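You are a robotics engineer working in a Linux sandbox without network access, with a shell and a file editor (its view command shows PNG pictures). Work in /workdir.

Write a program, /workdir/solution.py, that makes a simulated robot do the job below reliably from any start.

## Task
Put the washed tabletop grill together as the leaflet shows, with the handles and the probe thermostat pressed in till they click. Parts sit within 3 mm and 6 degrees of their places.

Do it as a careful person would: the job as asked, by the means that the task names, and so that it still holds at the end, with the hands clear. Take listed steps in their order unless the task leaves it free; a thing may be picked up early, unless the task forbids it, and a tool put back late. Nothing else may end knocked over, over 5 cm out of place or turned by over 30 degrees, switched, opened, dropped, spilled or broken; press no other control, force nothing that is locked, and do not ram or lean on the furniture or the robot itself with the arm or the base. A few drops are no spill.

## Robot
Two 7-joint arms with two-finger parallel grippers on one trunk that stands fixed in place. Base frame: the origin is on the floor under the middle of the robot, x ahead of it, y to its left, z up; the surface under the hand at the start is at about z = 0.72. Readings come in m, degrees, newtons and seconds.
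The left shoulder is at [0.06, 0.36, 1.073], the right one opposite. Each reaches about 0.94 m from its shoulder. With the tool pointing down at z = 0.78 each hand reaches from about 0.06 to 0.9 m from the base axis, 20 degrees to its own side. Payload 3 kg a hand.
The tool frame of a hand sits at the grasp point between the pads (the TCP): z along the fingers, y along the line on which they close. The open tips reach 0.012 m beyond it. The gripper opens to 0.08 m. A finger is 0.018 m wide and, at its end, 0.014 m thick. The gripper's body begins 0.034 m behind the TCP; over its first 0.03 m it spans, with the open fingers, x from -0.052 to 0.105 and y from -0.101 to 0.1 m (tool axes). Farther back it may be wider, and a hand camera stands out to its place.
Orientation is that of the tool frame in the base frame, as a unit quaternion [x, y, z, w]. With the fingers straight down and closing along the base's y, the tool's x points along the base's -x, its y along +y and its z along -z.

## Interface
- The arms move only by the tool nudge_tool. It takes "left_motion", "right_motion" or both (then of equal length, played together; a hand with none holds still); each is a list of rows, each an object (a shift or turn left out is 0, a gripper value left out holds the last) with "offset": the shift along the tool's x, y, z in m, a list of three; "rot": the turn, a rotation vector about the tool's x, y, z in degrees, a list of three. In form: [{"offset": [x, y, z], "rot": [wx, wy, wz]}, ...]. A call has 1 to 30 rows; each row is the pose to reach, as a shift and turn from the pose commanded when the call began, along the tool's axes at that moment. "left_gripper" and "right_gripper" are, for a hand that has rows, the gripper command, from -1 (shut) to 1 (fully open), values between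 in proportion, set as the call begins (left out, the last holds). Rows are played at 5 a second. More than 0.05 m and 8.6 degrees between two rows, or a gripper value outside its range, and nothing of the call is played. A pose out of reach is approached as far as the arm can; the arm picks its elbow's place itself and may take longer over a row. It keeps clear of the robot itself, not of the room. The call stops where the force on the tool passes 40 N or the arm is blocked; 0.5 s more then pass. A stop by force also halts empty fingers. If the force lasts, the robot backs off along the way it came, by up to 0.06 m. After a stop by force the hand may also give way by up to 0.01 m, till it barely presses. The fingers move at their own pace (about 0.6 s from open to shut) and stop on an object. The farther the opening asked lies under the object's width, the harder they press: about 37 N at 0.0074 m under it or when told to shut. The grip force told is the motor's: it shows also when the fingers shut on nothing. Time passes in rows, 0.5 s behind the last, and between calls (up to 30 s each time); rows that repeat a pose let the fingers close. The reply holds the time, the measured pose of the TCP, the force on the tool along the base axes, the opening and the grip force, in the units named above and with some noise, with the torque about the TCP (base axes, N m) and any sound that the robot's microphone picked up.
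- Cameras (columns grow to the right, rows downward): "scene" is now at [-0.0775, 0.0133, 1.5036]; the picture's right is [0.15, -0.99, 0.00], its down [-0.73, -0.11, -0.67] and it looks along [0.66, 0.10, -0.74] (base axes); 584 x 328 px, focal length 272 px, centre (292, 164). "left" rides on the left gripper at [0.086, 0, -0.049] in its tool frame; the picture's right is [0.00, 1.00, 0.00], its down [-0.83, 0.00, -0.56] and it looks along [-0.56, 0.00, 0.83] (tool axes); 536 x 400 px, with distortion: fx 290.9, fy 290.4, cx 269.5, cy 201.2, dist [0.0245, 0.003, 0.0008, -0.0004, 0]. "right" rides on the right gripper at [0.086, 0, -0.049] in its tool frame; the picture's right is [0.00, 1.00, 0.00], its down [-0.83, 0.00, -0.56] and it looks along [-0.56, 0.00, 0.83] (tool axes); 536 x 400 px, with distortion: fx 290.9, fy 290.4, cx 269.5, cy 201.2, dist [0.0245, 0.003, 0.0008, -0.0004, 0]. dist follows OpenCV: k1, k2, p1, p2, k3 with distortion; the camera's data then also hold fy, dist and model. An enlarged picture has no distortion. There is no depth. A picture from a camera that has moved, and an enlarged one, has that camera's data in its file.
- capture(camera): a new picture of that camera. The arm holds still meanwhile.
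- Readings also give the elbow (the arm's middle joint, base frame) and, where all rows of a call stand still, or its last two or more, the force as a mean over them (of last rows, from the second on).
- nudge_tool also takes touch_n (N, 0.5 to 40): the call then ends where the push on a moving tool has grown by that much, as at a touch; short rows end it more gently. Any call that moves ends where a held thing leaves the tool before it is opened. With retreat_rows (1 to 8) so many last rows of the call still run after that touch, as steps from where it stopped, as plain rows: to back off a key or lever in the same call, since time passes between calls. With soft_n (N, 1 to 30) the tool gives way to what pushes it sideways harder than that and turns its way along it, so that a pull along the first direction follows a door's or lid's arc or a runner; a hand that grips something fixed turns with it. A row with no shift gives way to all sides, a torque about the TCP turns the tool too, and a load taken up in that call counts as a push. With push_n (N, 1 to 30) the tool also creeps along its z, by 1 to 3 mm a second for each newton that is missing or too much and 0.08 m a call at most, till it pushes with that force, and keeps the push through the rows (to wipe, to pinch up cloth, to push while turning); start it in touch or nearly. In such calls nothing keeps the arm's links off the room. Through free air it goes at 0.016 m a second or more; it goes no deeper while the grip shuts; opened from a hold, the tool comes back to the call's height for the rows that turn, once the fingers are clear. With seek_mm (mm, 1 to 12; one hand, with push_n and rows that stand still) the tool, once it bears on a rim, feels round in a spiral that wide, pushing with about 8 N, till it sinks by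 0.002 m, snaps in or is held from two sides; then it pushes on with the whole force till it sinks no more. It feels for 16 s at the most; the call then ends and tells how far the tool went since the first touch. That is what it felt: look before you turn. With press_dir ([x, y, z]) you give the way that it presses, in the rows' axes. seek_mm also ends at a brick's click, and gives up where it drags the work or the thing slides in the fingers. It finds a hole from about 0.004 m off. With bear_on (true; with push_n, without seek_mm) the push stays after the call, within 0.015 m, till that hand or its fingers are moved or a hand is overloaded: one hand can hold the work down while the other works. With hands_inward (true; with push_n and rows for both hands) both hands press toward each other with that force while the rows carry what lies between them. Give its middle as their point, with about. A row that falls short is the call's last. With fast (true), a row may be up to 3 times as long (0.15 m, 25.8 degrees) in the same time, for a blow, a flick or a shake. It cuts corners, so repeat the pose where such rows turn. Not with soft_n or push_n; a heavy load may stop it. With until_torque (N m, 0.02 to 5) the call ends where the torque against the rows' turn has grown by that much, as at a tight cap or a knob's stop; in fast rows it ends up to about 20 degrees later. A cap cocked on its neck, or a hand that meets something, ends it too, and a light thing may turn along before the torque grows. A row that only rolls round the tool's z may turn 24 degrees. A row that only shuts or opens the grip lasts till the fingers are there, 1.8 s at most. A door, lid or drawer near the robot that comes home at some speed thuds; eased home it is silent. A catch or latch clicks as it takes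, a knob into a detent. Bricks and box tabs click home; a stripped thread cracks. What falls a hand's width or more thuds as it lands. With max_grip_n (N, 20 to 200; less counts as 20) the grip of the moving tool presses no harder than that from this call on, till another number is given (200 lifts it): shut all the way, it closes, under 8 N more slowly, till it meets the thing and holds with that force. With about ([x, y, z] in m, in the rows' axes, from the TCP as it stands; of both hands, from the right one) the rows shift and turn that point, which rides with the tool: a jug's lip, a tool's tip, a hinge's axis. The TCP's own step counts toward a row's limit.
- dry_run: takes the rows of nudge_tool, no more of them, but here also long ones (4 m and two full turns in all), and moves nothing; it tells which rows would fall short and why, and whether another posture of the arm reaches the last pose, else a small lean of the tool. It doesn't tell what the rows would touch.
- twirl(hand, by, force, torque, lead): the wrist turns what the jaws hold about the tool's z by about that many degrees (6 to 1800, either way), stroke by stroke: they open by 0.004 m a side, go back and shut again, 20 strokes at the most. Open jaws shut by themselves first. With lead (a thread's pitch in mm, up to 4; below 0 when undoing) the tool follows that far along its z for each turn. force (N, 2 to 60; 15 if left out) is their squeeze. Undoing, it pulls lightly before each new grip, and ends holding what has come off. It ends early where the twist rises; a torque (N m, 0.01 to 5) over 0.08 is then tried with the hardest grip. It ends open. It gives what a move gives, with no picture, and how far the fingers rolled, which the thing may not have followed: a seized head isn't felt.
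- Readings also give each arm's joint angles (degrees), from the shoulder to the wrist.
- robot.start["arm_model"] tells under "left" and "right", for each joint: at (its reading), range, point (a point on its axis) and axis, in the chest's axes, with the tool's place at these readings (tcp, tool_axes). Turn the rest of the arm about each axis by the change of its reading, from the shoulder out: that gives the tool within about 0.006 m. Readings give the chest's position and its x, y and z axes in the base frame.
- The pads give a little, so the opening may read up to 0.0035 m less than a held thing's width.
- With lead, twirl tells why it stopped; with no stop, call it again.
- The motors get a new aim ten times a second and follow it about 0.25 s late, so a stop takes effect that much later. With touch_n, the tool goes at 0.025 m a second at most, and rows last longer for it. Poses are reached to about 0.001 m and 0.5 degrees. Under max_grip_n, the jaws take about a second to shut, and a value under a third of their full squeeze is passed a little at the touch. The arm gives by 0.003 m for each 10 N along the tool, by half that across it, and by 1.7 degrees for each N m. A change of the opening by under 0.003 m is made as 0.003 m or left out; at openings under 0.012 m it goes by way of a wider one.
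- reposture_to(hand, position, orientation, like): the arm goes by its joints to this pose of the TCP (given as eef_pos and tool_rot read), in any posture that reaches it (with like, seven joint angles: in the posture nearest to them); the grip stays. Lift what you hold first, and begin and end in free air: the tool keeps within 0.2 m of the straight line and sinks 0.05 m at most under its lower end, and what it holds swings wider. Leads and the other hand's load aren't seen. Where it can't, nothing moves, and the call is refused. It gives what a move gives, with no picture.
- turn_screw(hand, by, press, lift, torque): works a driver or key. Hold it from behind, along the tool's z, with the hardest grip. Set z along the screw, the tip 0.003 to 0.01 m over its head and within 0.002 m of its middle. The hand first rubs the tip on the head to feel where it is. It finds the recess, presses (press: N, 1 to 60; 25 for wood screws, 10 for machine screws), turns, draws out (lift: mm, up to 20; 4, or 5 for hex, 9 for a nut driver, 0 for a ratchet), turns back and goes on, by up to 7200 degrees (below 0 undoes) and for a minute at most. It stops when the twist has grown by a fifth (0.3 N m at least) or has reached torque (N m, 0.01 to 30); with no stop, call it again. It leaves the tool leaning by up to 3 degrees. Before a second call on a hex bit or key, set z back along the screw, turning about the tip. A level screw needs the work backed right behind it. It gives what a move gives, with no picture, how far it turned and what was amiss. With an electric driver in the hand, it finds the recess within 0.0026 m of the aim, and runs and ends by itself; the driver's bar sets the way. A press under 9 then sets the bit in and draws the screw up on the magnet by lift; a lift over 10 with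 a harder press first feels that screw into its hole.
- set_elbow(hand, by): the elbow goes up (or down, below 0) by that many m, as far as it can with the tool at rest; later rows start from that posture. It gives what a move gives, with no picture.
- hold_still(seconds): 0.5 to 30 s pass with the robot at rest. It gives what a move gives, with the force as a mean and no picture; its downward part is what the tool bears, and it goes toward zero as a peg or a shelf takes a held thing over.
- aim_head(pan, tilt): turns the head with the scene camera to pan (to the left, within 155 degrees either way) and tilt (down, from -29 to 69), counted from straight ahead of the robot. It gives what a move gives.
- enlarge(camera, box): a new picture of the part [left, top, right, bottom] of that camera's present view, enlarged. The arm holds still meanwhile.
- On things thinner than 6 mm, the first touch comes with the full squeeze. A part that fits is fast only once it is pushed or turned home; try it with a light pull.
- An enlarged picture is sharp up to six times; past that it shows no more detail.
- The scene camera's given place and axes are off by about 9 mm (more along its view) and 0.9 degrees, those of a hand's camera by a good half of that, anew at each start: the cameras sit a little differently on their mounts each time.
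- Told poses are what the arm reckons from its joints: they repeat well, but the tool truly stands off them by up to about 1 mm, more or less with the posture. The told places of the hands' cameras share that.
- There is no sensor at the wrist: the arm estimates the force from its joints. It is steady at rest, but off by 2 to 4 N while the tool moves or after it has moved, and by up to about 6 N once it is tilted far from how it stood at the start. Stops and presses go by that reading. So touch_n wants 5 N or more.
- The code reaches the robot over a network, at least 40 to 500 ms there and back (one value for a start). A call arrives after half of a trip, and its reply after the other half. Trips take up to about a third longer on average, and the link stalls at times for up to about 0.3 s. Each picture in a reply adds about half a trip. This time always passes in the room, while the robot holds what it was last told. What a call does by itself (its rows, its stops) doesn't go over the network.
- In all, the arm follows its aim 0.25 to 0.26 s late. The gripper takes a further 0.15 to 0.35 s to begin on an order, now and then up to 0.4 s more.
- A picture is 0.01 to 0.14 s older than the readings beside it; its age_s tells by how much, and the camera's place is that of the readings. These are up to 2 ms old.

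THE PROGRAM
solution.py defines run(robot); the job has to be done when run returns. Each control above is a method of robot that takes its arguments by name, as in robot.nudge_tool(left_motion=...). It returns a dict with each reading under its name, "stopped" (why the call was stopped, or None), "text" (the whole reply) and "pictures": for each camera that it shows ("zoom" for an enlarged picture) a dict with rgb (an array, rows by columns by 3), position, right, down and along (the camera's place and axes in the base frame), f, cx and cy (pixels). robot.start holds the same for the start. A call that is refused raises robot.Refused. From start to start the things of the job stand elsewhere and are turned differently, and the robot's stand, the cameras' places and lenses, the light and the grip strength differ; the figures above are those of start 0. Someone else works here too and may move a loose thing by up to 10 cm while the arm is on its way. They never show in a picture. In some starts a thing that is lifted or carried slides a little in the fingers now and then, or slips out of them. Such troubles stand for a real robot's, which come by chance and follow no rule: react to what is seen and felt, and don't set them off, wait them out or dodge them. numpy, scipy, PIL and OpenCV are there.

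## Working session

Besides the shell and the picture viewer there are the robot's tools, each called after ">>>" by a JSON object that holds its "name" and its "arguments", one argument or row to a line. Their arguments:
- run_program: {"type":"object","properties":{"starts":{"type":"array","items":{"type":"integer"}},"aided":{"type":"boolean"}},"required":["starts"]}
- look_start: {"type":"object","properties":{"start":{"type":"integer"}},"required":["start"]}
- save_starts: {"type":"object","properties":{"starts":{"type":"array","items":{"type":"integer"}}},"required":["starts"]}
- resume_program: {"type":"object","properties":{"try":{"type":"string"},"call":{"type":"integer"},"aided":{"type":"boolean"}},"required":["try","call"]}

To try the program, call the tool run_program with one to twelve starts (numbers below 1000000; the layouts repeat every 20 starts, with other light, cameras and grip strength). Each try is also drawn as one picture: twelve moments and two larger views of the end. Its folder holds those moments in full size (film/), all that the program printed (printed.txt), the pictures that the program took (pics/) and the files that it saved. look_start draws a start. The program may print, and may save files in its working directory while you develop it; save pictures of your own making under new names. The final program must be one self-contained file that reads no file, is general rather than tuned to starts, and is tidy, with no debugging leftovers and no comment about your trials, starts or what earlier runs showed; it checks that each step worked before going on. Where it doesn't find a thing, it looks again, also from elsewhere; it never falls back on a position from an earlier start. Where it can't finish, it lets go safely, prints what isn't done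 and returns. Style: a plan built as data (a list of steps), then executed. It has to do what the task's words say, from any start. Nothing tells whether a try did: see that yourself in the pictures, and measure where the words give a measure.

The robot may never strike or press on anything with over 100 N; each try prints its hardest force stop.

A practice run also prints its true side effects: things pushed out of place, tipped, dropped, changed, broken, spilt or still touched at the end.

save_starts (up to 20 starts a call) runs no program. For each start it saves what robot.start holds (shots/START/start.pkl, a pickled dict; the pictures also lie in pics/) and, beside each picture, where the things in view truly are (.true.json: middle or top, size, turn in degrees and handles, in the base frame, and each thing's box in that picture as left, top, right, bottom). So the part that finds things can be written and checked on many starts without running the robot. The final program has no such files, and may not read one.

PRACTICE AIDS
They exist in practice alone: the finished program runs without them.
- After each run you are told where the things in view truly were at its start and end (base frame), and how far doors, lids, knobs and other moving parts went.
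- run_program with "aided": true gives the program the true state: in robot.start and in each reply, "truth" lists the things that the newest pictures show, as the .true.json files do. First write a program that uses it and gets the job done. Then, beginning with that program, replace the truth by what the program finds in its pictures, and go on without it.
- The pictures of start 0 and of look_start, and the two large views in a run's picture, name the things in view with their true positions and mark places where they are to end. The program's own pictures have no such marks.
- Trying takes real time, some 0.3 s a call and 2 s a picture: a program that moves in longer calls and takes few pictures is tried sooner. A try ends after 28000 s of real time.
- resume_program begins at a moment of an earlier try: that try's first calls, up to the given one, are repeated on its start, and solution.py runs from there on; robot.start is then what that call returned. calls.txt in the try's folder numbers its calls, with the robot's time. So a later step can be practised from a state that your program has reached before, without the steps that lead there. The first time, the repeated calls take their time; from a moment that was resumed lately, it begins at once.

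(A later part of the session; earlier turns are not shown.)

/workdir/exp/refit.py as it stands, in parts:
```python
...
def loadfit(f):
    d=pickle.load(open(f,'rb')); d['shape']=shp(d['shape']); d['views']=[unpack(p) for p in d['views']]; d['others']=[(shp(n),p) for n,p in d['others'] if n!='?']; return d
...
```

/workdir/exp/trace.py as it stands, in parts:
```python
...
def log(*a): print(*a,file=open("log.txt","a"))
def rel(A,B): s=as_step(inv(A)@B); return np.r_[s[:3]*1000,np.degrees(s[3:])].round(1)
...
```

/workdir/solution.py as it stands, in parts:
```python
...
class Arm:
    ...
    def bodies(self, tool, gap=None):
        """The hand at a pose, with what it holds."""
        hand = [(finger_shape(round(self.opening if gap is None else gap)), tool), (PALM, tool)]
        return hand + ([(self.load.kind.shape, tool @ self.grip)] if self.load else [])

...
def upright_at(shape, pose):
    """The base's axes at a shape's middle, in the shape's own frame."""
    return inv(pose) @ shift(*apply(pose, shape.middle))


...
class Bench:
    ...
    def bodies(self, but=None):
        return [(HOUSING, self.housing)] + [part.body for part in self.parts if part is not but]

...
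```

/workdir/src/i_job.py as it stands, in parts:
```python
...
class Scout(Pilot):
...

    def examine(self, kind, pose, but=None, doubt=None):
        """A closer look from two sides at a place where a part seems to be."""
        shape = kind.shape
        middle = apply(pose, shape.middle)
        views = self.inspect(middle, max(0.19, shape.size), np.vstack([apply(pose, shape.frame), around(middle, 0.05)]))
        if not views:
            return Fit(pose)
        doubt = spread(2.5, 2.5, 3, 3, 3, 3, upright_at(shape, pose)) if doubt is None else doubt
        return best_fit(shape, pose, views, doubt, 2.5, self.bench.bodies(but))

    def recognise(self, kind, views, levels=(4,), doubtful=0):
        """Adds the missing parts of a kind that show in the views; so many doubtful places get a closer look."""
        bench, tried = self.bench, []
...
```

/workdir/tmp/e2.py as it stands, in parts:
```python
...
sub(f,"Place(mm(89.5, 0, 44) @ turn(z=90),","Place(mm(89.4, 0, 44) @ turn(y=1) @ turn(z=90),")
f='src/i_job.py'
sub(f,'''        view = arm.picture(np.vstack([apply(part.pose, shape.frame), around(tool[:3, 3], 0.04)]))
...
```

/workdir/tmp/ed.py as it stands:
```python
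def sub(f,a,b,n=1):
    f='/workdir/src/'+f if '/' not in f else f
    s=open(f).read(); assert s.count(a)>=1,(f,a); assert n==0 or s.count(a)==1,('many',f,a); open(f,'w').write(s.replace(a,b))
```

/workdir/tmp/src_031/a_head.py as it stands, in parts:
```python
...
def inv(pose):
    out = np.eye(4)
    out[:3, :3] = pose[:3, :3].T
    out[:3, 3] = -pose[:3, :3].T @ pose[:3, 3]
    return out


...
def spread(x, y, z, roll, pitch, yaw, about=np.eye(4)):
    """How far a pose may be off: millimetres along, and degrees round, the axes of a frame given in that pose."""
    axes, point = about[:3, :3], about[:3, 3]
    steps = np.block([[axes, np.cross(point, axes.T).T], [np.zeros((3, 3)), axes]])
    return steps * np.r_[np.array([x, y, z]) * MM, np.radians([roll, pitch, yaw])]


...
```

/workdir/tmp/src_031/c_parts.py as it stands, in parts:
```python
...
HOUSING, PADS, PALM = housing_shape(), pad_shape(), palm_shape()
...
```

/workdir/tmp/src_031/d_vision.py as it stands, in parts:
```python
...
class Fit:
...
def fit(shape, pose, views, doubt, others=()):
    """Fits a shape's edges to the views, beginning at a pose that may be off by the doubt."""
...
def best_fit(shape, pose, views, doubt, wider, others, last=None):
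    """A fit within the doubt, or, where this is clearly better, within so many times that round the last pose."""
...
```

```bash
cd /workdir && cat > tmp/g173.py <<'E'
from exp.refit import *
import re,os
for lg in sorted(glob.glob('runs/02[4568]_start*/log.txt')+glob.glob('runs/03[012]_start*/log.txt')):
    if '028_start145' in lg: continue
    L=open(lg).read().split('\n'); d0=os.path.dirname(lg); first=None
    for i,l in enumerate(L):
        m=re.match(r'  FIT (f\d+_measure_seat_(\w+)) ([\d.]+)',l)
        if m and (first is None or first[3]<i-1 or float(m[3])>first[2]+.07): first=(m[1],m[2],float(m[3]),i)
        if 'ISAT True' in l or 'TAKE' in l or 'SITS' in l: first=None
        m=re.match(r'  FIT (f\d+_examine_(\w+)) ([\d.]+)',l)
        if m and first and first[1]==m[2]:
            a=loadfit(d0+'/'+first[0]+'.pkl'); b=loadfit(d0+'/'+m[1]+'.pkl')
            h=b['others'][0][1]; hf=fit(HOUSING,h,b['views'],spread(1.5,1.5,1,.1,.1,.3),b['others'][1:]+[(b['shape'],b['pose'])])
            if hf.score>.65 and hf.count>85:
                for v in b['views']: v.told=h@inv(hf.pose)@v.told
            r=fit(b['shape'],b['pose'],b['views'],b['doubt'],b['others'])
            f=lambda A,B:'%4.1f %4.1f %4.1f'%tuple(rel(A,B)[:3])
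            print(d0[14:],m[2][:5],'1st %.2f'%first[2],f(a['pose'],a['found']),'|old',m[3],f(b['pose'],b['found']),'|new %.2f'%r.score,f(b['pose'],r.pose),'|h %.2f/%d'%(hf.score,hf.count),f(h,hf.pose))
            first=None
E
./py tmp/g173.py
```

```text
100 cup 1st 0.28 -0.4  0.6  0.0 |old 0.90 -0.5  0.3  0.8 |new 0.90 -0.5  0.3  0.8 |h 0.96/75 -0.1  0.0  0.9
102 cup 1st 0.22 -0.5 -0.8  0.1 |old 0.90 -0.3 -0.3 -0.9 |new 0.90 -0.3 -0.3 -0.9 |h 0.95/76  0.6  0.4 -1.0
105 cup 1st 0.52 -0.5 -0.4  0.1 |old 0.77 -0.3 -0.3  0.7 |new 0.77 -0.3 -0.3  0.7 |h 0.93/77  0.4  0.8  0.8
106 warme 1st 0.51  0.5  2.1 -21.5 |old 0.36 -0.9 -1.9 -1.9 |new 0.32 -1.8 -1.9 -1.6 |h 0.83/160  0.6  1.6 -0.1
53 guard 1st 0.87  0.2  0.5 -0.1 |old 0.88 -0.2 -0.7  1.1 |new 0.89  0.5  0.3  0.2 |h 0.65/368 -0.8 -1.8  0.9
88 cup 1st 0.32 -0.3  0.7  0.0 |old 0.78  1.2 -0.4  0.4 |new 0.78  1.2 -0.4  0.4 |h 0.91/79  1.8 -0.1  0.8
114 cup 1st 0.47 -0.8 -0.6 -0.5 |old 0.90 -1.8 -0.9  0.6 |new 0.90 -0.5 -1.4  0.3 |h 0.89/122 -1.3  0.4  0.4
115 plate 1st 0.87 -0.2 -2.2  1.4 |old 0.87  0.4 -2.2  2.0 |new 0.88  0.2 -2.2  1.4 |h 0.82/992  0.2 -0.0  0.7
115 cup 1st 0.21 -0.5  0.7  0.0 |old 0.76 -0.1  1.4  0.8 |new 0.76 -0.1  1.4  0.8 |h 0.93/75  0.3  0.8  1.1
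121 guard 1st 0.72  0.1 -0.1 -0.1 |old 0.89  0.2  0.6 -0.3 |new 0.89 -0.3 -0.5  0.4 |h 0.68/212  0.3  1.6 -1.3
123 guard 1st 0.93  0.2  0.1  0.0 |old 0.83 -0.2  0.1  0.5 |new 0.84  0.1  0.2  0.9 |h 0.86/180 -1.1  0.6 -0.8
128 cup 1st 0.39 -0.3 -1.0  0.1 |old 0.83 -0.5 -1.0  0.7 |new 0.83 -0.5 -1.0  0.7 |h 0.92/76 -0.2  1.2  0.8
129 cup 1st 0.27 -0.6 -0.3  0.1 |old 0.79 -0.9 -0.2  0.9 |new 0.79 -0.9 -0.2  0.9 |h 0.95/76 -0.2  0.9  1.1
131 cup 1st 0.52 -1.4 -0.7 -1.4 |old 0.79  1.7 -0.4  0.6 |new 0.77 -0.5 -1.2 -0.1 |h 0.83/86  2.2  0.7  1.1
132 cup 1st 0.65 -3.1 -1.4 -4.0 |old 0.87 -0.6 -1.2  0.5 |new 0.87 -0.6 -1.2  0.5 |h 0.93/77 -0.1  0.2  0.4
134 guard 1st 0.95 -0.5 -0.0 -0.0 |old 0.92 -0.2  0.1  0.9 |new 0.92 -0.3  0.2  1.0 |h 0.78/188 -0.4 -0.0 -0.2
134 cup 1st 0.52 -3.6 -0.8 -4.3 |old 0.79 -0.1  0.0 -0.1 |new 0.69 -0.3 -1.1  0.4 |h 0.87/101 -0.3  1.6  2.3
137 warme 1st 0.84  3.9  2.3  0.3 |old 0.78  4.5  2.5 -0.3 |new 0.79  3.0  2.5  0.4 |h 0.72/179 -1.6 -0.1 -0.7
137 warme 1st 0.86 -1.0 -0.3  4.4 |old 0.50  1.6  0.0  3.5 |new 0.58  0.5  0.0  5.5 |h 0.70/177 -1.6 -0.2 -0.7
139 plate 1st 0.84 -2.0 -1.0  1.3 |old 0.90 -0.0 -1.2  1.0 |new 0.90 -1.0 -0.9  1.1 |h 0.88/1000  1.0 -0.3 -0.0
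140 cup 1st 0.22 -0.5  0.6  0.0 |old 0.87 -0.8 -0.3  0.1 |new 0.87 -0.8 -0.3  0.1 |h 0.93/74  0.2 -0.1 -0.0
135 cup 1st 0.18 -0.5 -0.5  0.1 |old 0.72 -0.6  0.2  0.6 |new 0.72 -0.6  0.2  0.6 |h 0.92/79 -0.2  1.7  1.1
142 warme 1st 0.82  0.7 -1.4  4.9 |old 0.83 -0.8 -1.3  5.6 |new 0.86  0.0 -0.4  4.5 |h 0.72/180 -1.0 -1.3  0.8
142 warme 1st 0.87 -2.4  1.7  0.1 |old 0.83 -1.6  2.2  0.8 |new 0.83 -2.3  1.3  0.3 |h 0.75/175 -0.8 -1.1  0.5
142 cup 1st 0.22 -0.6  1.1  0.1 |old 0.86 -1.0  0.4  1.5 |new 0.85 -0.5 -0.4 -0.1 |h 0.93/101 -0.5  1.0  2.3
147 warme 1st 0.89  0.8  2.1  0.2 |old 0.92  2.4  2.7 -1.2 |new 0.92  2.1  1.9 -0.9 |h 0.77/163  0.3  0.9 -0.3
148 cup 1st 0.30 -0.6 -0.2  0.1 |old 0.76 -0.9 -0.8  0.9 |new 0.76 -0.9 -0.8  0.9 |h 0.86/83 -0.4 -0.1  1.4
149 therm 1st 0.92  3.1 -2.4 -0.6 |old 0.93  0.2  0.7 -0.5 |new 0.87 -0.9 -0.5  0.3 |h 0.78/190  1.1  1.2 -1.0
149 cup 1st 0.28 -0.4 -1.0  0.0 |old 0.85  0.1 -0.6 -0.2 |new 0.85  0.1 -0.6 -0.2 |h 0.94/78  0.6  1.2  0.2
150 cup 1st 0.22 -0.4  0.9  0.0 |old 0.80 -0.0  0.7  0.3 |new 0.80 -0.0  0.7  0.3 |h 0.92/73  0.6  0.4  0.4
151 cup 1st 0.52 -0.6 -0.3 -0.0 |old 0.89 -0.2 -1.1  0.7 |new 0.89 -0.2 -1.1  0.7 |h 0.93/76  0.3 -0.3  0.5
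153 cup 1st 0.76  0.9 -0.0  4.3 |old 0.75 -0.2  1.1  4.8 |new 0.75 -0.2  1.1  4.8 |h 0.00/0  0.0  0.0  0.0
154 cup 1st 0.69 -3.2  0.1 -4.0 |old 0.88 -0.3  0.8  0.4 |new 0.88 -0.3  0.8  0.4 |h 0.90/79  0.3  1.4  0.3
155 eleme 1st 0.93 -1.7 -0.9  1.1 |old 0.84 -0.7 -1.3  0.7 |new 0.86 -0.5 -1.3  0.5 |h 0.87/420 -0.2 -0.0  0.3
155 handl 1st 0.66 -0.0 -0.1  3.9 |old 0.88 -0.9 -0.4  1.3 |new 0.90 -0.2  0.5  0.7 |h 0.82/295 -0.8 -0.9  0.6
155 warme 1st 0.90 -1.2 -0.9  0.4 |old 0.85 -1.4 -1.2  0.3 |new 0.85 -1.4 -1.2  0.3 |h 0.00/0  0.0  0.0  0.0
155 cup 1st 0.20 -0.5  0.5  0.0 |old 0.65 -0.3 -0.1  1.4 |new 0.72 -0.2 -0.7 -0.0 |h 0.90/98 -0.2  0.9  2.3
156 guard 1st 0.88  0.3  0.1 -0.0 |old 0.85  0.8  0.1  1.2 |new 0.86  0.5  0.1  1.3 |h 0.75/179 -0.1 -0.6 -0.2
157 handl 1st 0.70 -3.5 -0.6  6.4 |old 0.81 -0.9 -0.0  1.0 |new 0.84 -0.2 -0.0  0.6 |h 0.92/288 -0.5 -0.3  0.5
158 guard 1st 0.94 -0.1 -0.0  0.2 |old 0.89 -0.7  0.0  1.8 |new 0.88 -0.2  0.1  1.6 |h 0.66/187 -0.5  0.5  0.3
160 guard 1st 0.88  0.3 -0.5 -0.0 |old 0.86 -1.2 -1.2  1.1 |new 0.87 -1.3 -0.7  1.7 |h 0.72/221 -0.2 -1.3 -0.6
162 plate 1st 0.87 -1.7 -1.3  1.1 |old 0.89 -2.5 -1.9  1.4 |new 0.89 -1.4 -1.5  1.2 |h 0.86/996 -1.2 -0.4  0.2
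162 cup 1st 0.20 -0.4  0.8  0.1 |old 0.87 -1.5  0.4  1.3 |new 0.87 -1.5  0.4  1.3 |h 0.92/80 -1.0  1.2  0.9
164 insul 1st 0.95  0.5  4.2  0.2 |old 0.92 -0.8  3.9  0.7 |new 0.92 -0.8  3.9  0.7 |h 0.00/0  0.0  0.0  0.0
168 cup 1st 0.32 -0.3  0.3  0.1 |old 0.82 -0.5 -0.3  0.9 |new 0.82 -0.5 -0.3  0.9 |h 0.96/76  0.0  0.3  0.8
169 guard 1st 0.89  1.3 -0.0  2.4 |old 0.88  1.9 -0.0  0.9 |new 0.88  1.9 -0.0  0.9 |h 0.52/183 -1.6 -0.4 -0.2
169 cup 1st 0.40 -0.4  0.6  0.1 |old 0.82 -1.1 -0.1  1.1 |new 0.81 -0.4 -0.8  0.0 |h 0.87/111 -0.8  0.9  2.2
171 insul 1st 0.51 -0.3  0.4  0.7 |old 0.97  0.6  0.3  2.3 |new 0.97 -0.4 -0.0  0.9 |h 0.92/422 -0.7 -0.7  1.3
171 cup 1st 0.56 -3.0  0.8 -3.8 |old 0.88 -0.9 -0.4  1.3 |new 0.88 -0.9 -0.4  1.3 |h 0.95/75 -0.5  1.2  1.7
174 cup 1st 0.55 -3.4  0.7 -4.6 |old 0.80 -0.6  0.0  1.4 |new 0.80 -0.6  0.0  1.4 |h 0.90/74 -0.1  0.4  1.5
175 warme 1st 0.86  0.4 -0.8 -0.4 |old 0.82 -0.2 -2.6 -0.5 |new 0.82 -0.2 -2.6 -0.5 |h 0.00/0  0.0  0.0  0.0
175 warme 1st 0.89 -0.8  0.4  4.6 |old 0.88 -0.3  0.3  4.3 |new 0.87 -1.2 -0.2  4.3 |h 0.83/178 -1.0 -1.0  0.2
175 warme 1st 0.85  2.5  1.2  0.0 |old 0.89  3.2  1.5  0.1 |new 0.91  2.3  0.8  0.2 |h 0.86/174 -0.9 -0.7 -0.0
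175 cup 1st 0.31 -0.3  1.2  0.2 |old 0.86 -0.7  0.1  0.6 |new 0.86 -0.7  0.1  0.6 |h 0.96/74 -0.2  0.6  0.8
172 plate 1st 0.88 -2.7  0.1  0.7 |old 0.88 -0.4 -0.7  0.8 |new 0.88 -2.5  0.4  1.1 |h 0.88/1030  2.1 -1.1 -0.3
```

```bash
cd /workdir && python3 - <<'E'
exec(open('/workdir/tmp/ed.py').read())
sub('i_job.py','''    def examine(self, kind, pose, but=None, doubt=None):
        """A closer look from two sides at a place where a part seems to be."""
''','''    def anchor(self, views):
        """Shifts views so that the housing, if enough of it shows in them, stands where it is known to be."""
        bench = self.bench
        found = fit(HOUSING, bench.housing, views, spread(1.5, 1.5, 1, 0.1, 0.1, 0.3), bench.bodies()[1:])
        for view in views if found.score > 0.65 and found.count > 150 else []:
            view.told = bench.housing @ inv(found.pose) @ view.told

    def examine(self, kind, pose, placed=None, doubt=None):
        """A closer look from two sides at a place where a part seems to be, or where one has just been placed."""
''')
sub('i_job.py','''            return Fit(pose)
        doubt = spread(2.5, 2.5, 3, 3, 3, 3, upright_at(shape, pose)) if doubt is None else doubt
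        return best_fit(shape, pose, views, doubt, 2.5, self.bench.bodies(but))
''','''            return Fit(pose)
        if placed:
            self.anchor(views)
        doubt = spread(2.5, 2.5, 3, 3, 3, 3, upright_at(shape, pose)) if doubt is None else doubt
        return best_fit(shape, pose, views, doubt, 2.5, self.bench.bodies(placed))
''')
E
awk 'length>120' src/*.py; grep -n "examine\|but=" exp/trace.py | cut -c1-200; grep -n "examine(" src/*.py | cut -c1-140; sed -n 1,32p src/d_vision.py | grep -n -A3 "def pose"; cp -r src tmp/src_033; ./mk; python3 -c "import ast;ast.parse(open('solution.py').read())"
```

```text
src/i_job.py:165:    def examine(self, kind, pose, placed=None, doubt=None):
src/i_job.py:193:                found = bench.discount(kind, self.examine(kind, found.pose))
src/i_job.py:230:            found = max(found, bench.discount(kind, self.examine(kind, found.pose)))
src/i_job.py:477:            first, found = found, self.examine(part.kind, part.pose, part, spread(*part.place.play))
src/i_job.py:481:                found = max(found, self.examine(part.kind, first.pose, part))
22:    def pose(self):
23-        return self.told @ self.mount
24-
25-    def project(self, points):
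```

```bash
cd /workdir && python3 - <<'E'
exec(open('/workdir/tmp/ed.py').read())
sub('i_job.py','''        for view in views if found.score > 0.65 and found.count > 150 else []:
            view.told = bench.housing @ inv(found.pose) @ view.told
''','''        if found.score > 0.65 and found.count > 150:
            for view in views:
                view.told = bench.housing @ inv(found.pose) @ view.told
''')
E
rm -r tmp/src_033; cp -r src tmp/src_033; ./mk; python3 -c "import ast;ast.parse(open('solution.py').read())"
```

```text
(no output)
```

>>> {"name": "run_program", "arguments": {
  "starts": [176,177,178,179,180,181,182,183,184,185,186,192]
}}

```text
start 176: the program ran to its end; ended at 922 s after 537 calls; force stops 0; side effects: none; picture: runs/033_start176/film.png
truly, at the start (base frame, m): grill housing middle [0.665, 0.165, 0.751], turned -90.0 degrees; cooking plate middle [0.582, 0.527, 0.739], turned -83.0 degrees; heat reflector middle [0.76, 0.55, 0.735], turned -83.0 degrees; insulator middle [0.669, -0.025, 0.733], turned -168.0 degrees; insulator middle [0.637, -0.108, 0.739], turned 44.0 degrees; insulator middle [0.648, -0.143, 0.739], turned -91.0 degrees; insulator middle [0.647, -0.186, 0.739], turned -91.0 degrees; heating element middle [0.784, -0.144, 0.737], turned -91.0 degrees; grease chute middle [0.647, -0.235, 0.739], turned -91.0 degrees; grease cup middle [0.538, -0.181, 0.739], turned 54.0 degrees; bun warmer middle [0.594, -0.317, 0.733], turned -179.0 degrees; long splash guard middle [0.861, 0.158, 0.759], turned -88.0 degrees; sloped splash guard middle [0.836, 0.158, 0.759], turned -88.0 degrees; sloped splash guard middle [0.811, 0.157, 0.759], turned -88.0 degrees; carrying handle middle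 [0.704, -0.09, 0.751], turned -1.0 degrees; carrying handle middle [0.702, -0.2, 0.751], turned -1.0 degrees
truly, at the end (base frame, m): grill housing middle [0.665, 0.165, 0.751], turned -90.0 degrees; cooking plate middle [0.665, 0.164, 0.79], turned -90.0 degrees; heat reflector middle [0.665, 0.165, 0.767], turned -90.0 degrees; insulator middle [0.719, 0.26, 0.773], turned -59.0 degrees; heating element middle [0.666, 0.164, 0.771], turned -90.0 degrees; grease chute middle [0.576, 0.165, 0.771], turned -90.0 degrees; grease cup middle [0.591, 0.165, 0.743], turned -90.0 degrees; bun warmer middle [0.707, 0.166, 0.826], turned 90.0 degrees; long splash guard middle [0.755, 0.164, 0.799], turned -90.0 degrees; sloped splash guard middle [0.67, 0.293, 0.799], turned 0.0 degrees; sloped splash guard middle [0.671, 0.038, 0.799], turned 0.0 degrees; carrying handle middle [0.665, 0.318, 0.782], turned -90.0 degrees; carrying handle middle [0.665, 0.012, 0.782], turned -90.0 degrees; probe thermostat middle [0.548, 0.077, 0.748], turned -90.0 degrees; plate drying board middle [0.664, 0.538, 0.723], turned -83.0 degrees

start 177: the program ran to its end; ended at 1013 s after 567 calls; force stops 0; side effects: none; picture: runs/033_start177/film.png
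truly, at the start (base frame, m): grill housing middle [0.515, 0.215, 0.751], turned -90.0 degrees; cooking plate middle [0.417, 0.545, 0.739], turned -84.0 degrees; heat reflector middle [0.595, 0.564, 0.735], turned -84.0 degrees; insulator middle [0.506, -0.099, 0.739], turned -90.0 degrees; insulator middle [0.506, -0.142, 0.739], turned -90.0 degrees; heating element middle [0.684, -0.146, 0.737], turned -100.0 degrees; grease chute middle [0.506, -0.191, 0.739], turned -90.0 degrees; grease cup middle [0.407, -0.15, 0.739], turned -173.0 degrees; bun warmer middle [0.463, -0.298, 0.73], turned -21.0 degrees; long splash guard middle [0.714, 0.167, 0.759], turned -94.0 degrees; sloped splash guard middle [0.689, 0.169, 0.759], turned -94.0 degrees; sloped splash guard middle [0.664, 0.17, 0.759], turned -94.0 degrees; carrying handle middle [0.56, -0.044, 0.751], turned 0.0 degrees; carrying handle middle [0.561, -0.154, 0.751], turned 0.0 degrees; probe thermostat middle [0.413, -0.033, 0.743], turned -90.0 degrees; splash guard holder middle [0.692, 0.169, 0.729], turned -94.0 degrees
truly, at the end (base frame, m): grill housing middle [0.515, 0.215, 0.751], turned -90.0 degrees; cooking plate middle [0.515, 0.214, 0.79], turned -90.0 degrees; heat reflector middle [0.515, 0.215, 0.767], turned -90.0 degrees; grease chute middle [0.427, 0.216, 0.771], turned -90.0 degrees; grease cup middle [0.442, 0.216, 0.743], turned -90.0 degrees; bun warmer middle [0.558, 0.216, 0.826], turned 90.0 degrees; long splash guard middle [0.606, 0.215, 0.799], turned -90.0 degrees; sloped splash guard middle [0.521, 0.342, 0.799], turned 0.0 degrees; sloped splash guard middle [0.521, 0.088, 0.799], turned 0.0 degrees; carrying handle middle [0.515, 0.062, 0.782], turned 90.0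 degrees; carrying handle middle [0.515, 0.368, 0.782], turned 90.0 degrees; probe thermostat middle [0.398, 0.127, 0.748], turned -90.0 degrees; plate drying board middle [0.5, 0.554, 0.723], turned -84.0 degrees

start 178: the program ran to its end; ended at 1064 s after 546 calls; force stops 0; side effects: none; picture: runs/033_start178/film.png
truly, at the start (base frame, m): grill housing middle [0.565, 0.065, 0.751], turned -90.0 degrees; cooking plate middle [0.511, 0.422, 0.739], turned -86.0 degrees; heat reflector middle [0.689, 0.434, 0.735], turned -86.0 degrees; insulator middle [0.435, -0.108, 0.733], turned -154.0 degrees; insulator middle [0.55, -0.193, 0.739], turned -90.0 degrees; insulator middle [0.55, -0.236, 0.739], turned -90.0 degrees; insulator middle [0.557, -0.177, 0.739], turned 101.0 degrees; heating element middle [0.703, -0.248, 0.737], turned -98.0 degrees; grease chute middle [0.55, -0.328, 0.739], turned -90.0 degrees; grease cup middle [0.454, -0.275, 0.739], turned -90.0 degrees; bun warmer middle [0.565, -0.382, 0.736], turned 0.0 degrees; long splash guard middle [0.747, 0.022, 0.759], turned -93.0 degrees; sloped splash guard middle [0.722, 0.024, 0.759], turned -93.0 degrees; sloped splash guard middle [0.697, 0.025, 0.759], turned -93.0 degrees; carrying handle middle [0.605, -0.182, 0.751], turned 0.0 degrees; carrying handle middle [0.605, -0.292, 0.751], turned 0.0 degrees
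truly, at the end (base frame, m): grill housing middle [0.565, 0.065, 0.751], turned -90.0 degrees; cooking plate middle [0.566, 0.066, 0.79], turned -90.0 degrees; heat reflector middle [0.566, 0.065, 0.767], turned -90.0 degrees; heating element middle [0.566, 0.064, 0.771], turned -90.0 degrees; grease chute middle [0.475, 0.064, 0.771], turned -90.0 degrees; grease cup middle [0.492, 0.064, 0.743], turned -89.0 degrees; bun warmer middle [0.608, 0.064, 0.826], turned 90.0 degrees; long splash guard middle [0.655, 0.066, 0.799], turned -90.0 degrees; sloped splash guard middle [0.57, 0.192, 0.799], turned 0.0 degrees; sloped splash guard middle [0.569, -0.063, 0.799], turned 0.0 degrees; carrying handle middle [0.565, 0.218, 0.782], turned 90.0 degrees; carrying handle middle [0.565, -0.088, 0.782], turned -90.0 degrees; probe thermostat middle [0.448, -0.023, 0.748], turned -90.0 degrees; plate drying board middle [0.594, 0.428, 0.723], turned -86.0 degrees; fittings drying board middle [0.565, -0.27, 0.729], turned -90.0 degrees

start 179: the program ran to its end; ended at 954 s after 530 calls; force stops 1, the hardest at 40 N; side effects: none; picture: runs/033_start179/film.png
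truly, at the start (base frame, m): grill housing middle [0.665, 0.065, 0.751], turned -90.0 degrees; cooking plate middle [0.581, 0.407, 0.739], turned -83.0 degrees; heat reflector middle [0.758, 0.43, 0.735], turned -83.0 degrees; insulator middle [0.661, -0.151, 0.739], turned -85.0 degrees; insulator middle [0.664, -0.194, 0.739], turned -85.0 degrees; insulator middle [0.604, -0.362, 0.739], turned -36.0 degrees; insulator middle [0.671, -0.28, 0.739], turned -85.0 degrees; heating element middle [0.803, -0.225, 0.737], turned -85.0 degrees; grease chute middle [0.676, -0.328, 0.739], turned -85.0 degrees; grease cup middle [0.575, -0.269, 0.739], turned 13.0 degrees; bun warmer middle [0.739, -0.417, 0.73], turned -170.0 degrees; long splash guard middle [0.866, 0.082, 0.759], turned -89.0 degrees; sloped splash guard middle [0.841, 0.082, 0.759], turned -89.0 degrees; sloped splash guard middle [0.816, 0.081, 0.759], turned -89.0 degrees; carrying handle middle [0.718, -0.178, 0.751], turned 5.0 degrees; carrying handle middle [0.727, -0.288, 0.751], turned 5.0 degrees
truly, at the end (base frame, m): grill housing middle [0.665, 0.065, 0.751], turned -90.0 degrees; cooking plate middle [0.665, 0.065, 0.79], turned -90.0 degrees; heat reflector middle [0.666, 0.064, 0.767], turned -90.0 degrees; insulator middle [0.72, -0.029, 0.773], turned -29.0 degrees; insulator middle [0.72, 0.16, 0.773], turned 10.0 degrees; insulator middle [0.61, 0.16, 0.773], turned -36.0 degrees; heating element middle [0.665, 0.064, 0.771], turned -90.0 degrees; grease chute middle [0.576, 0.065, 0.771], turned -90.0 degrees; grease cup middle [0.592, 0.065, 0.743], turned -90.0 degrees; bun warmer middle [0.708, 0.065, 0.826], turned -90.0 degrees; long splash guard middle [0.756,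 0.063, 0.799], turned -90.0 degrees; sloped splash guard middle [0.67, 0.192, 0.799], turned 0.0 degrees; sloped splash guard middle [0.671, -0.063, 0.799], turned 0.0 degrees; carrying handle middle [0.665, 0.218, 0.782], turned -90.0 degrees; carrying handle middle [0.666, -0.088, 0.782], turned -90.0 degrees; probe thermostat middle [0.549, -0.023, 0.748], turned -90.0 degrees

start 180: the program ran to its end; ended at 1078 s after 518 calls; force stops 0; side effects: none; picture: runs/033_start180/film.png
truly, at the start (base frame, m): grill housing middle [0.615, 0.265, 0.751], turned -90.0 degrees; cooking plate middle [0.516, 0.624, 0.739], turned -91.0 degrees; heat reflector middle [0.695, 0.62, 0.735], turned -91.0 degrees; insulator middle [0.482, 0.105, 0.733], turned -153.0 degrees; insulator middle [0.6, 0.007, 0.739], turned -90.0 degrees; insulator middle [0.6, -0.036, 0.739], turned -90.0 degrees; insulator middle [0.6, -0.079, 0.739], turned -90.0 degrees; heating element middle [0.736, -0.036, 0.737], turned -90.0 degrees; grease chute middle [0.6, -0.128, 0.739], turned -90.0 degrees; grease cup middle [0.504, -0.075, 0.739], turned -90.0 degrees; bun warmer middle [0.685, -0.242, 0.733], turned 174.0 degrees; long splash guard middle [0.802, 0.269, 0.759], turned -96.0 degrees; sloped splash guard middle [0.777, 0.272, 0.759], turned -96.0 degrees; sloped splash guard middle [0.752, 0.274, 0.759], turned -96.0 degrees; carrying handle middle [0.655, 0.018, 0.751], turned 0.0 degrees; carrying handle middle [0.655, -0.092, 0.751], turned 0.0 degrees
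truly, at the end (base frame, m): grill housing middle [0.615, 0.265, 0.751], turned -90.0 degrees; cooking plate middle [0.615, 0.264, 0.79], turned -90.0 degrees; heat reflector middle [0.614, 0.265, 0.767], turned -90.0 degrees; insulator middle [0.56, 0.17, 0.773], turned 100.0 degrees; insulator middle [0.669, 0.36, 0.773], turned -65.0 degrees; insulator middle [0.67, 0.17, 0.773], turned -34.0 degrees; insulator middle [0.56, 0.36, 0.773], turned -4.0 degrees; heating element middle [0.616, 0.264, 0.771], turned -90.0 degrees; grease chute middle [0.526, 0.265, 0.771], turned -89.0 degrees; grease cup middle [0.542, 0.264, 0.743], turned -90.0 degrees; bun warmer middle [0.658, 0.265, 0.826], turned 90.0 degrees; long splash guard middle [0.706, 0.266, 0.799], turned -90.0 degrees; sloped splash guard middle [0.619, 0.392, 0.799], turned 0.0 degrees; sloped splash guard middle [0.62, 0.137, 0.799], turned 0.0 degrees; carrying handle middle [0.615, 0.418, 0.782], turned 90.0 degrees; carrying handle middle [0.616, 0.112, 0.782], turned -90.0 degrees

start 181: the program ran to its end; ended at 896 s after 521 calls; force stops 0; side effects: none; picture: runs/033_start181/film.png
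truly, at the start (base frame, m): grill housing middle [0.615, 0.165, 0.751], turned -90.0 degrees; cooking plate middle [0.528, 0.498, 0.739], turned -85.0 degrees; heat reflector middle [0.706, 0.515, 0.735], turned -85.0 degrees; insulator middle [0.634, -0.043, 0.739], turned 171.0 degrees; insulator middle [0.614, -0.094, 0.739], turned -85.0 degrees; insulator middle [0.628, -0.151, 0.739], turned -52.0 degrees; insulator middle [0.621, -0.179, 0.739], turned -85.0 degrees; heating element middle [0.753, -0.125, 0.737], turned -85.0 degrees; grease chute middle [0.625, -0.228, 0.739], turned -85.0 degrees; grease cup middle [0.547, -0.171, 0.739], turned -172.0 degrees; bun warmer middle [0.645, -0.281, 0.736], turned 5.0 degrees; long splash guard middle [0.792, 0.138, 0.759], turned -91.0 degrees; sloped splash guard middle [0.767, 0.138, 0.759], turned -91.0 degrees; sloped splash guard middle [0.742, 0.139, 0.759], turned -91.0 degrees; carrying handle middle [0.668, -0.078, 0.751], turned 5.0 degrees; carrying handle middle [0.677, -0.188, 0.751], turned 5.0 degrees
truly, at the end (base frame, m): grill housing middle [0.615, 0.165, 0.751], turned -90.0 degrees; cooking plate middle [0.615, 0.164, 0.79], turned -90.0 degrees; heat reflector middle [0.615, 0.164, 0.767], turned -90.0 degrees; insulator middle [0.669, 0.07, 0.773], turned 32.0 degrees; heating element middle [0.616, 0.165, 0.771], turned -90.0 degrees; grease chute middle [0.525, 0.165, 0.771], turned -90.0 degrees; grease cup middle [0.542, 0.166, 0.743], turned -90.0 degrees; bun warmer middle [0.658, 0.167, 0.826], turned -90.0 degrees; long splash guard middle [0.706, 0.164, 0.799], turned -90.0 degrees; sloped splash guard middle [0.62, 0.293, 0.799], turned 0.0 degrees; sloped splash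 guard middle [0.621, 0.038, 0.799], turned 0.0 degrees; carrying handle middle [0.615, 0.318, 0.782], turned 90.0 degrees; carrying handle middle [0.615, 0.012, 0.782], turned -90.0 degrees; probe thermostat middle [0.498, 0.077, 0.748], turned -90.0 degrees; plate drying board middle [0.611, 0.506, 0.723], turned -85.0 degrees

start 182: the program ran to its end; ended at 1208 s after 596 calls; force stops 0; side effects: none; picture: runs/033_start182/film.png
truly, at the start (base frame, m): grill housing middle [0.665, 0.265, 0.751], turned -90.0 degrees; cooking plate middle [0.589, 0.616, 0.739], turned -84.0 degrees; heat reflector middle [0.767, 0.634, 0.735], turned -84.0 degrees; insulator middle [0.65, 0.05, 0.739], turned -90.0 degrees; insulator middle [0.65, 0.007, 0.739], turned -90.0 degrees; insulator middle [0.594, 0.088, 0.728], turned 3.0 degrees; insulator middle [0.65, -0.079, 0.739], turned -90.0 degrees; heating element middle [0.813, -0.053, 0.737], turned 74.0 degrees; grease chute middle [0.65, -0.128, 0.739], turned -90.0 degrees; grease cup middle [0.555, -0.075, 0.739], turned -90.0 degrees; bun warmer middle [0.68, -0.228, 0.733], turned 173.0 degrees; long splash guard middle [0.855, 0.24, 0.759], turned -96.0 degrees; sloped splash guard middle [0.83, 0.243, 0.759], turned -96.0 degrees; sloped splash guard middle [0.805, 0.245, 0.759], turned -96.0 degrees; carrying handle middle [0.705, 0.018, 0.751], turned 0.0 degrees; carrying handle middle [0.705, -0.092, 0.751], turned 0.0 degrees
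truly, at the end (base frame, m): grill housing middle [0.665, 0.265, 0.751], turned -90.0 degrees; cooking plate middle [0.665, 0.265, 0.79], turned -89.0 degrees; heat reflector middle [0.665, 0.264, 0.767], turned -90.0 degrees; insulator middle [0.719, 0.17, 0.773], turned -154.0 degrees; insulator middle [0.72, 0.36, 0.773], turned -5.0 degrees; insulator middle [0.61, 0.169, 0.773], turned -98.0 degrees; heating element middle [0.666, 0.264, 0.771], turned -90.0 degrees; grease chute middle [0.576, 0.264, 0.771], turned -92.0 degrees; grease cup middle [0.592, 0.266, 0.743], turned -90.0 degrees; bun warmer middle [0.709, 0.263, 0.826], turned 90.0 degrees; long splash guard middle [0.756, 0.265, 0.799], turned -90.0 degrees; sloped splash guard middle [0.67, 0.392, 0.799], turned 0.0 degrees; sloped splash guard middle [0.67, 0.137, 0.799], turned 0.0 degrees; carrying handle middle [0.665, 0.418, 0.782], turned 90.0 degrees; carrying handle middle [0.665, 0.112, 0.782], turned -90.0 degrees; probe thermostat middle [0.548, 0.177, 0.748], turned -90.0 degrees

start 183: the program ran to its end; ended at 920 s after 542 calls; force stops 0; side effects: none; picture: runs/033_start183/film.png
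truly, at the start (base frame, m): grill housing middle [0.615, 0.115, 0.751], turned -90.0 degrees; cooking plate middle [0.519, 0.454, 0.739], turned -84.0 degrees; heat reflector middle [0.705, 0.498, 0.735], turned 84.0 degrees; insulator middle [0.695, -0.191, 0.739], turned -42.0 degrees; insulator middle [0.553, -0.222, 0.739], turned -91.0 degrees; insulator middle [0.614, -0.104, 0.739], turned 158.0 degrees; insulator middle [0.6, -0.229, 0.739], turned -90.0 degrees; heating element middle [0.791, -0.18, 0.734], turned -96.0 degrees; grease chute middle [0.6, -0.278, 0.739], turned -90.0 degrees; grease cup middle [0.481, -0.237, 0.739], turned -5.0 degrees; bun warmer middle [0.587, -0.401, 0.733], turned -19.0 degrees; long splash guard middle [0.807, 0.081, 0.759], turned -94.0 degrees; sloped splash guard middle [0.782, 0.083, 0.759], turned -94.0 degrees; sloped splash guard middle [0.757, 0.084, 0.759], turned -94.0 degrees; carrying handle middle [0.655, -0.132, 0.751], turned 0.0 degrees; carrying handle middle [0.655, -0.242, 0.751], turned 0.0 degrees
truly, at the end (base frame, m): grill housing middle [0.615, 0.115, 0.751], turned -90.0 degrees; cooking plate middle [0.614, 0.114, 0.79], turned -90.0 degrees; heat reflector middle [0.615, 0.114, 0.767], turned -90.0 degrees; insulator middle [0.56, 0.21, 0.773], turned -61.0 degrees; insulator middle [0.669, 0.21, 0.773], turned -10.0 degrees; heating element middle [0.614, 0.115, 0.771], turned -90.0 degrees; grease chute middle [0.525, 0.115, 0.771], turned -90.0 degrees; grease cup middle [0.541, 0.116, 0.743], turned -90.0 degrees; bun warmer middle [0.658, 0.115, 0.826], turned -90.0 degrees; long splash guard middle [0.705, 0.115, 0.799], turned -90.0 degrees; sloped splash guard middle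 [0.62, 0.243, 0.799], turned 0.0 degrees; sloped splash guard middle [0.62, -0.012, 0.799], turned 0.0 degrees; carrying handle middle [0.614, 0.268, 0.782], turned 90.0 degrees; carrying handle middle [0.615, -0.038, 0.782], turned 90.0 degrees; probe thermostat middle [0.498, 0.027, 0.748], turned -90.0 degrees; plate drying board middle [0.602, 0.462, 0.723], turned -84.0 degrees

start 184: the program ran to its end; ended at 968 s after 546 calls; force stops 0; side effects: none; picture: runs/033_start184/film.png
truly, at the start (base frame, m): grill housing middle [0.565, 0.115, 0.751], turned -90.0 degrees; cooking plate middle [0.495, 0.505, 0.739], turned -108.0 degrees; heat reflector middle [0.665, 0.449, 0.735], turned -108.0 degrees; insulator middle [0.545, -0.112, 0.739], turned -87.0 degrees; insulator middle [0.643, -0.066, 0.728], turned -10.0 degrees; insulator middle [0.55, -0.197, 0.739], turned -87.0 degrees; insulator middle [0.552, -0.24, 0.739], turned -87.0 degrees; heating element middle [0.685, -0.189, 0.737], turned -87.0 degrees; grease chute middle [0.555, -0.289, 0.739], turned -87.0 degrees; grease cup middle [0.433, -0.249, 0.739], turned 15.0 degrees; bun warmer middle [0.573, -0.342, 0.736], turned 3.0 degrees; long splash guard middle [0.766, 0.077, 0.759], turned -91.0 degrees; sloped splash guard middle [0.741, 0.078, 0.759], turned -91.0 degrees; sloped splash guard middle [0.716, 0.078, 0.759], turned -91.0 degrees; carrying handle middle [0.602, -0.14, 0.751], turned 3.0 degrees; carrying handle middle [0.608, -0.25, 0.751], turned 3.0 degrees
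truly, at the end (base frame, m): grill housing middle [0.565, 0.115, 0.751], turned -90.0 degrees; cooking plate middle [0.565, 0.116, 0.79], turned -90.0 degrees; heat reflector middle [0.565, 0.115, 0.767], turned -90.0 degrees; insulator middle [0.619, 0.02, 0.773], turned 35.0 degrees; insulator middle [0.511, 0.02, 0.773], turned -172.0 degrees; insulator middle [0.619, 0.21, 0.773], turned 180.0 degrees; heating element middle [0.566, 0.114, 0.771], turned -90.0 degrees; grease chute middle [0.476, 0.114, 0.771], turned -89.0 degrees; grease cup middle [0.492, 0.115, 0.743], turned -90.0 degrees; bun warmer middle [0.608, 0.115, 0.826], turned 90.0 degrees; long splash guard middle [0.656, 0.115, 0.799], turned -90.0 degrees; sloped splash guard middle [0.57, 0.243, 0.799], turned 0.0 degrees; sloped splash guard middle [0.57, -0.012, 0.799], turned 0.0 degrees; carrying handle middle [0.565, 0.268, 0.782], turned 90.0 degrees; carrying handle middle [0.565, -0.038, 0.782], turned -90.0 degrees; probe thermostat middle [0.448, 0.027, 0.748], turned -90.0 degrees

start 185: the program ran to its end; ended at 976 s after 493 calls; force stops 0; side effects: none; picture: runs/033_start185/film.png
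truly, at the start (base frame, m): grill housing middle [0.515, 0.065, 0.751], turned -90.0 degrees; cooking plate middle [0.435, 0.406, 0.739], turned -86.0 degrees; heat reflector middle [0.649, 0.468, 0.735], turned -86.0 degrees; insulator middle [0.483, -0.137, 0.739], turned 88.0 degrees; insulator middle [0.512, -0.194, 0.739], turned -172.0 degrees; insulator middle [0.5, -0.236, 0.739], turned -90.0 degrees; insulator middle [0.5, -0.279, 0.739], turned -90.0 degrees; heating element middle [0.68, -0.376, 0.734], turned 92.0 degrees; grease chute middle [0.513, -0.323, 0.739], turned 85.0 degrees; grease cup middle [0.406, -0.282, 0.739], turned -130.0 degrees; bun warmer middle [0.47, -0.439, 0.733], turned 18.0 degrees; long splash guard middle [0.698, 0.068, 0.759], turned -89.0 degrees; sloped splash guard middle [0.673, 0.067, 0.759], turned -89.0 degrees; sloped splash guard middle [0.648, 0.066, 0.759], turned -89.0 degrees; carrying handle middle [0.555, -0.182, 0.751], turned 0.0 degrees; carrying handle middle [0.555, -0.292, 0.751], turned 0.0 degrees
truly, at the end (base frame, m): grill housing middle [0.516, 0.065, 0.751], turned -90.0 degrees; cooking plate middle [0.515, 0.066, 0.79], turned -90.0 degrees; heat reflector middle [0.516, 0.066, 0.767], turned -90.0 degrees; insulator middle [0.571, -0.03, 0.773], turned -27.0 degrees; insulator middle [0.46, 0.159, 0.773], turned -1.0 degrees; heating element middle [0.516, 0.065, 0.771], turned -90.0 degrees; grease chute middle [0.427, 0.064, 0.771], turned 91.0 degrees; grease cup middle [0.442, 0.065, 0.743], turned -90.0 degrees; bun warmer middle [0.56, 0.064, 0.826], turned 90.0 degrees; long splash guard middle [0.607, 0.064, 0.799], turned -90.0 degrees; sloped splash guard middle [0.522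, 0.192, 0.799], turned 0.0 degrees; sloped splash guard middle [0.521, -0.063, 0.799], turned 0.0 degrees; carrying handle middle [0.515, 0.218, 0.782], turned -90.0 degrees; carrying handle middle [0.516, -0.088, 0.782], turned -90.0 degrees; probe thermostat middle [0.399, -0.024, 0.748], turned -90.0 degrees; plate drying board middle [0.518, 0.412, 0.723], turned -86.0 degrees

start 186: the program ran to its end; ended at 1164 s after 561 calls; force stops 0; side effects: none; picture: runs/033_start186/film.png
truly, at the start (base frame, m): grill housing middle [0.565, 0.215, 0.751], turned -90.0 degrees; cooking plate middle [0.458, 0.583, 0.739], turned -93.0 degrees; heat reflector middle [0.637, 0.575, 0.735], turned -93.0 degrees; insulator middle [0.55, 0.0, 0.739], turned -90.0 degrees; insulator middle [0.55, -0.043, 0.739], turned -90.0 degrees; insulator middle [0.476, 0.043, 0.728], turned -176.0 degrees; insulator middle [0.55, -0.129, 0.739], turned -90.0 degrees; heating element middle [0.686, -0.086, 0.737], turned -90.0 degrees; grease chute middle [0.55, -0.178, 0.739], turned -90.0 degrees; grease cup middle [0.433, -0.124, 0.739], turned 115.0 degrees; bun warmer middle [0.574, -0.316, 0.73], turned -5.0 degrees; long splash guard middle [0.765, 0.229, 0.759], turned -91.0 degrees; sloped splash guard middle [0.74, 0.229, 0.759], turned -91.0 degrees; sloped splash guard middle [0.715, 0.23, 0.759], turned -91.0 degrees; carrying handle middle [0.605, -0.032, 0.751], turned 0.0 degrees; carrying handle middle [0.605, -0.142, 0.751], turned 0.0 degrees
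truly, at the end (base frame, m): grill housing middle [0.565, 0.215, 0.751], turned -90.0 degrees; cooking plate middle [0.565, 0.216, 0.79], turned -90.0 degrees; heat reflector middle [0.566, 0.215, 0.767], turned -90.0 degrees; insulator middle [0.509, 0.31, 0.773], turned 52.0 degrees; insulator middle [0.619, 0.12, 0.773], turned -130.0 degrees; heating element middle [0.566, 0.214, 0.771], turned -90.0 degrees; grease chute middle [0.475, 0.216, 0.771], turned -90.0 degrees; grease cup middle [0.492, 0.216, 0.743], turned -90.0 degrees; bun warmer middle [0.608, 0.214, 0.826], turned -90.0 degrees; long splash guard middle [0.655, 0.216, 0.799], turned -90.0 degrees; sloped splash guard middle [0.57, 0.343, 0.799], turned 0.0 degrees; sloped splash guard middle [0.57, 0.087, 0.799], turned 0.0 degrees; carrying handle middle [0.565, 0.368, 0.782], turned -90.0 degrees; carrying handle middle [0.565, 0.062, 0.782], turned -90.0 degrees; probe thermostat middle [0.448, 0.127, 0.748], turned -90.0 degrees; plate drying board middle [0.541, 0.579, 0.723], turned -93.0 degrees

start 192: the program ran to its end; ended at 1289 s after 625 calls; force stops 0; side effects: none; picture: runs/033_start192/film.png
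truly, at the start (base frame, m): grill housing middle [0.615, 0.115, 0.751], turned -90.0 degrees; cooking plate middle [0.531, 0.475, 0.739], turned -94.0 degrees; heat reflector middle [0.71, 0.463, 0.735], turned -94.0 degrees; insulator middle [0.592, -0.123, 0.739], turned -90.0 degrees; insulator middle [0.573, -0.07, 0.728], turned 177.0 degrees; insulator middle [0.481, -0.045, 0.733], turned -165.0 degrees; insulator middle [0.625, -0.161, 0.739], turned -11.0 degrees; heating element middle [0.754, -0.187, 0.737], turned -86.0 degrees; grease chute middle [0.625, -0.289, 0.739], turned -86.0 degrees; grease cup middle [0.526, -0.242, 0.739], turned -86.0 degrees; bun warmer middle [0.644, -0.341, 0.736], turned 4.0 degrees; long splash guard middle [0.808, 0.133, 0.759], turned -95.0 degrees; sloped splash guard middle [0.783, 0.136, 0.759], turned -95.0 degrees; sloped splash guard middle [0.758, 0.138, 0.759], turned -95.0 degrees; carrying handle middle [0.67, -0.139, 0.751], turned 4.0 degrees; carrying handle middle [0.677, -0.249, 0.751], turned 4.0 degrees
truly, at the end (base frame, m): grill housing middle [0.615, 0.115, 0.751], turned -90.0 degrees; cooking plate middle [0.616, 0.114, 0.79], turned -90.0 degrees; heat reflector middle [0.616, 0.115, 0.767], turned -90.0 degrees; insulator middle [0.561, 0.209, 0.773], turned 94.0 degrees; insulator middle [0.561, 0.019, 0.773], turned -68.0 degrees; insulator middle [0.67, 0.21, 0.773], turned -85.0 degrees; insulator middle [0.671, 0.02, 0.773], turned -54.0 degrees; heating element middle [0.616, 0.114, 0.771], turned -90.0 degrees; grease chute middle [0.526, 0.115, 0.771], turned -89.0 degrees; grease cup middle [0.542, 0.114, 0.743], turned -90.0 degrees; bun warmer middle [0.658, 0.115, 0.826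], turned 90.0 degrees; long splash guard middle [0.706, 0.116, 0.799], turned -90.0 degrees; sloped splash guard middle [0.62, 0.243, 0.799], turned 0.0 degrees; sloped splash guard middle [0.621, -0.013, 0.799], turned 0.0 degrees; carrying handle middle [0.615, 0.268, 0.782], turned -90.0 degrees; carrying handle middle [0.616, -0.038, 0.782], turned 90.0 degrees
```

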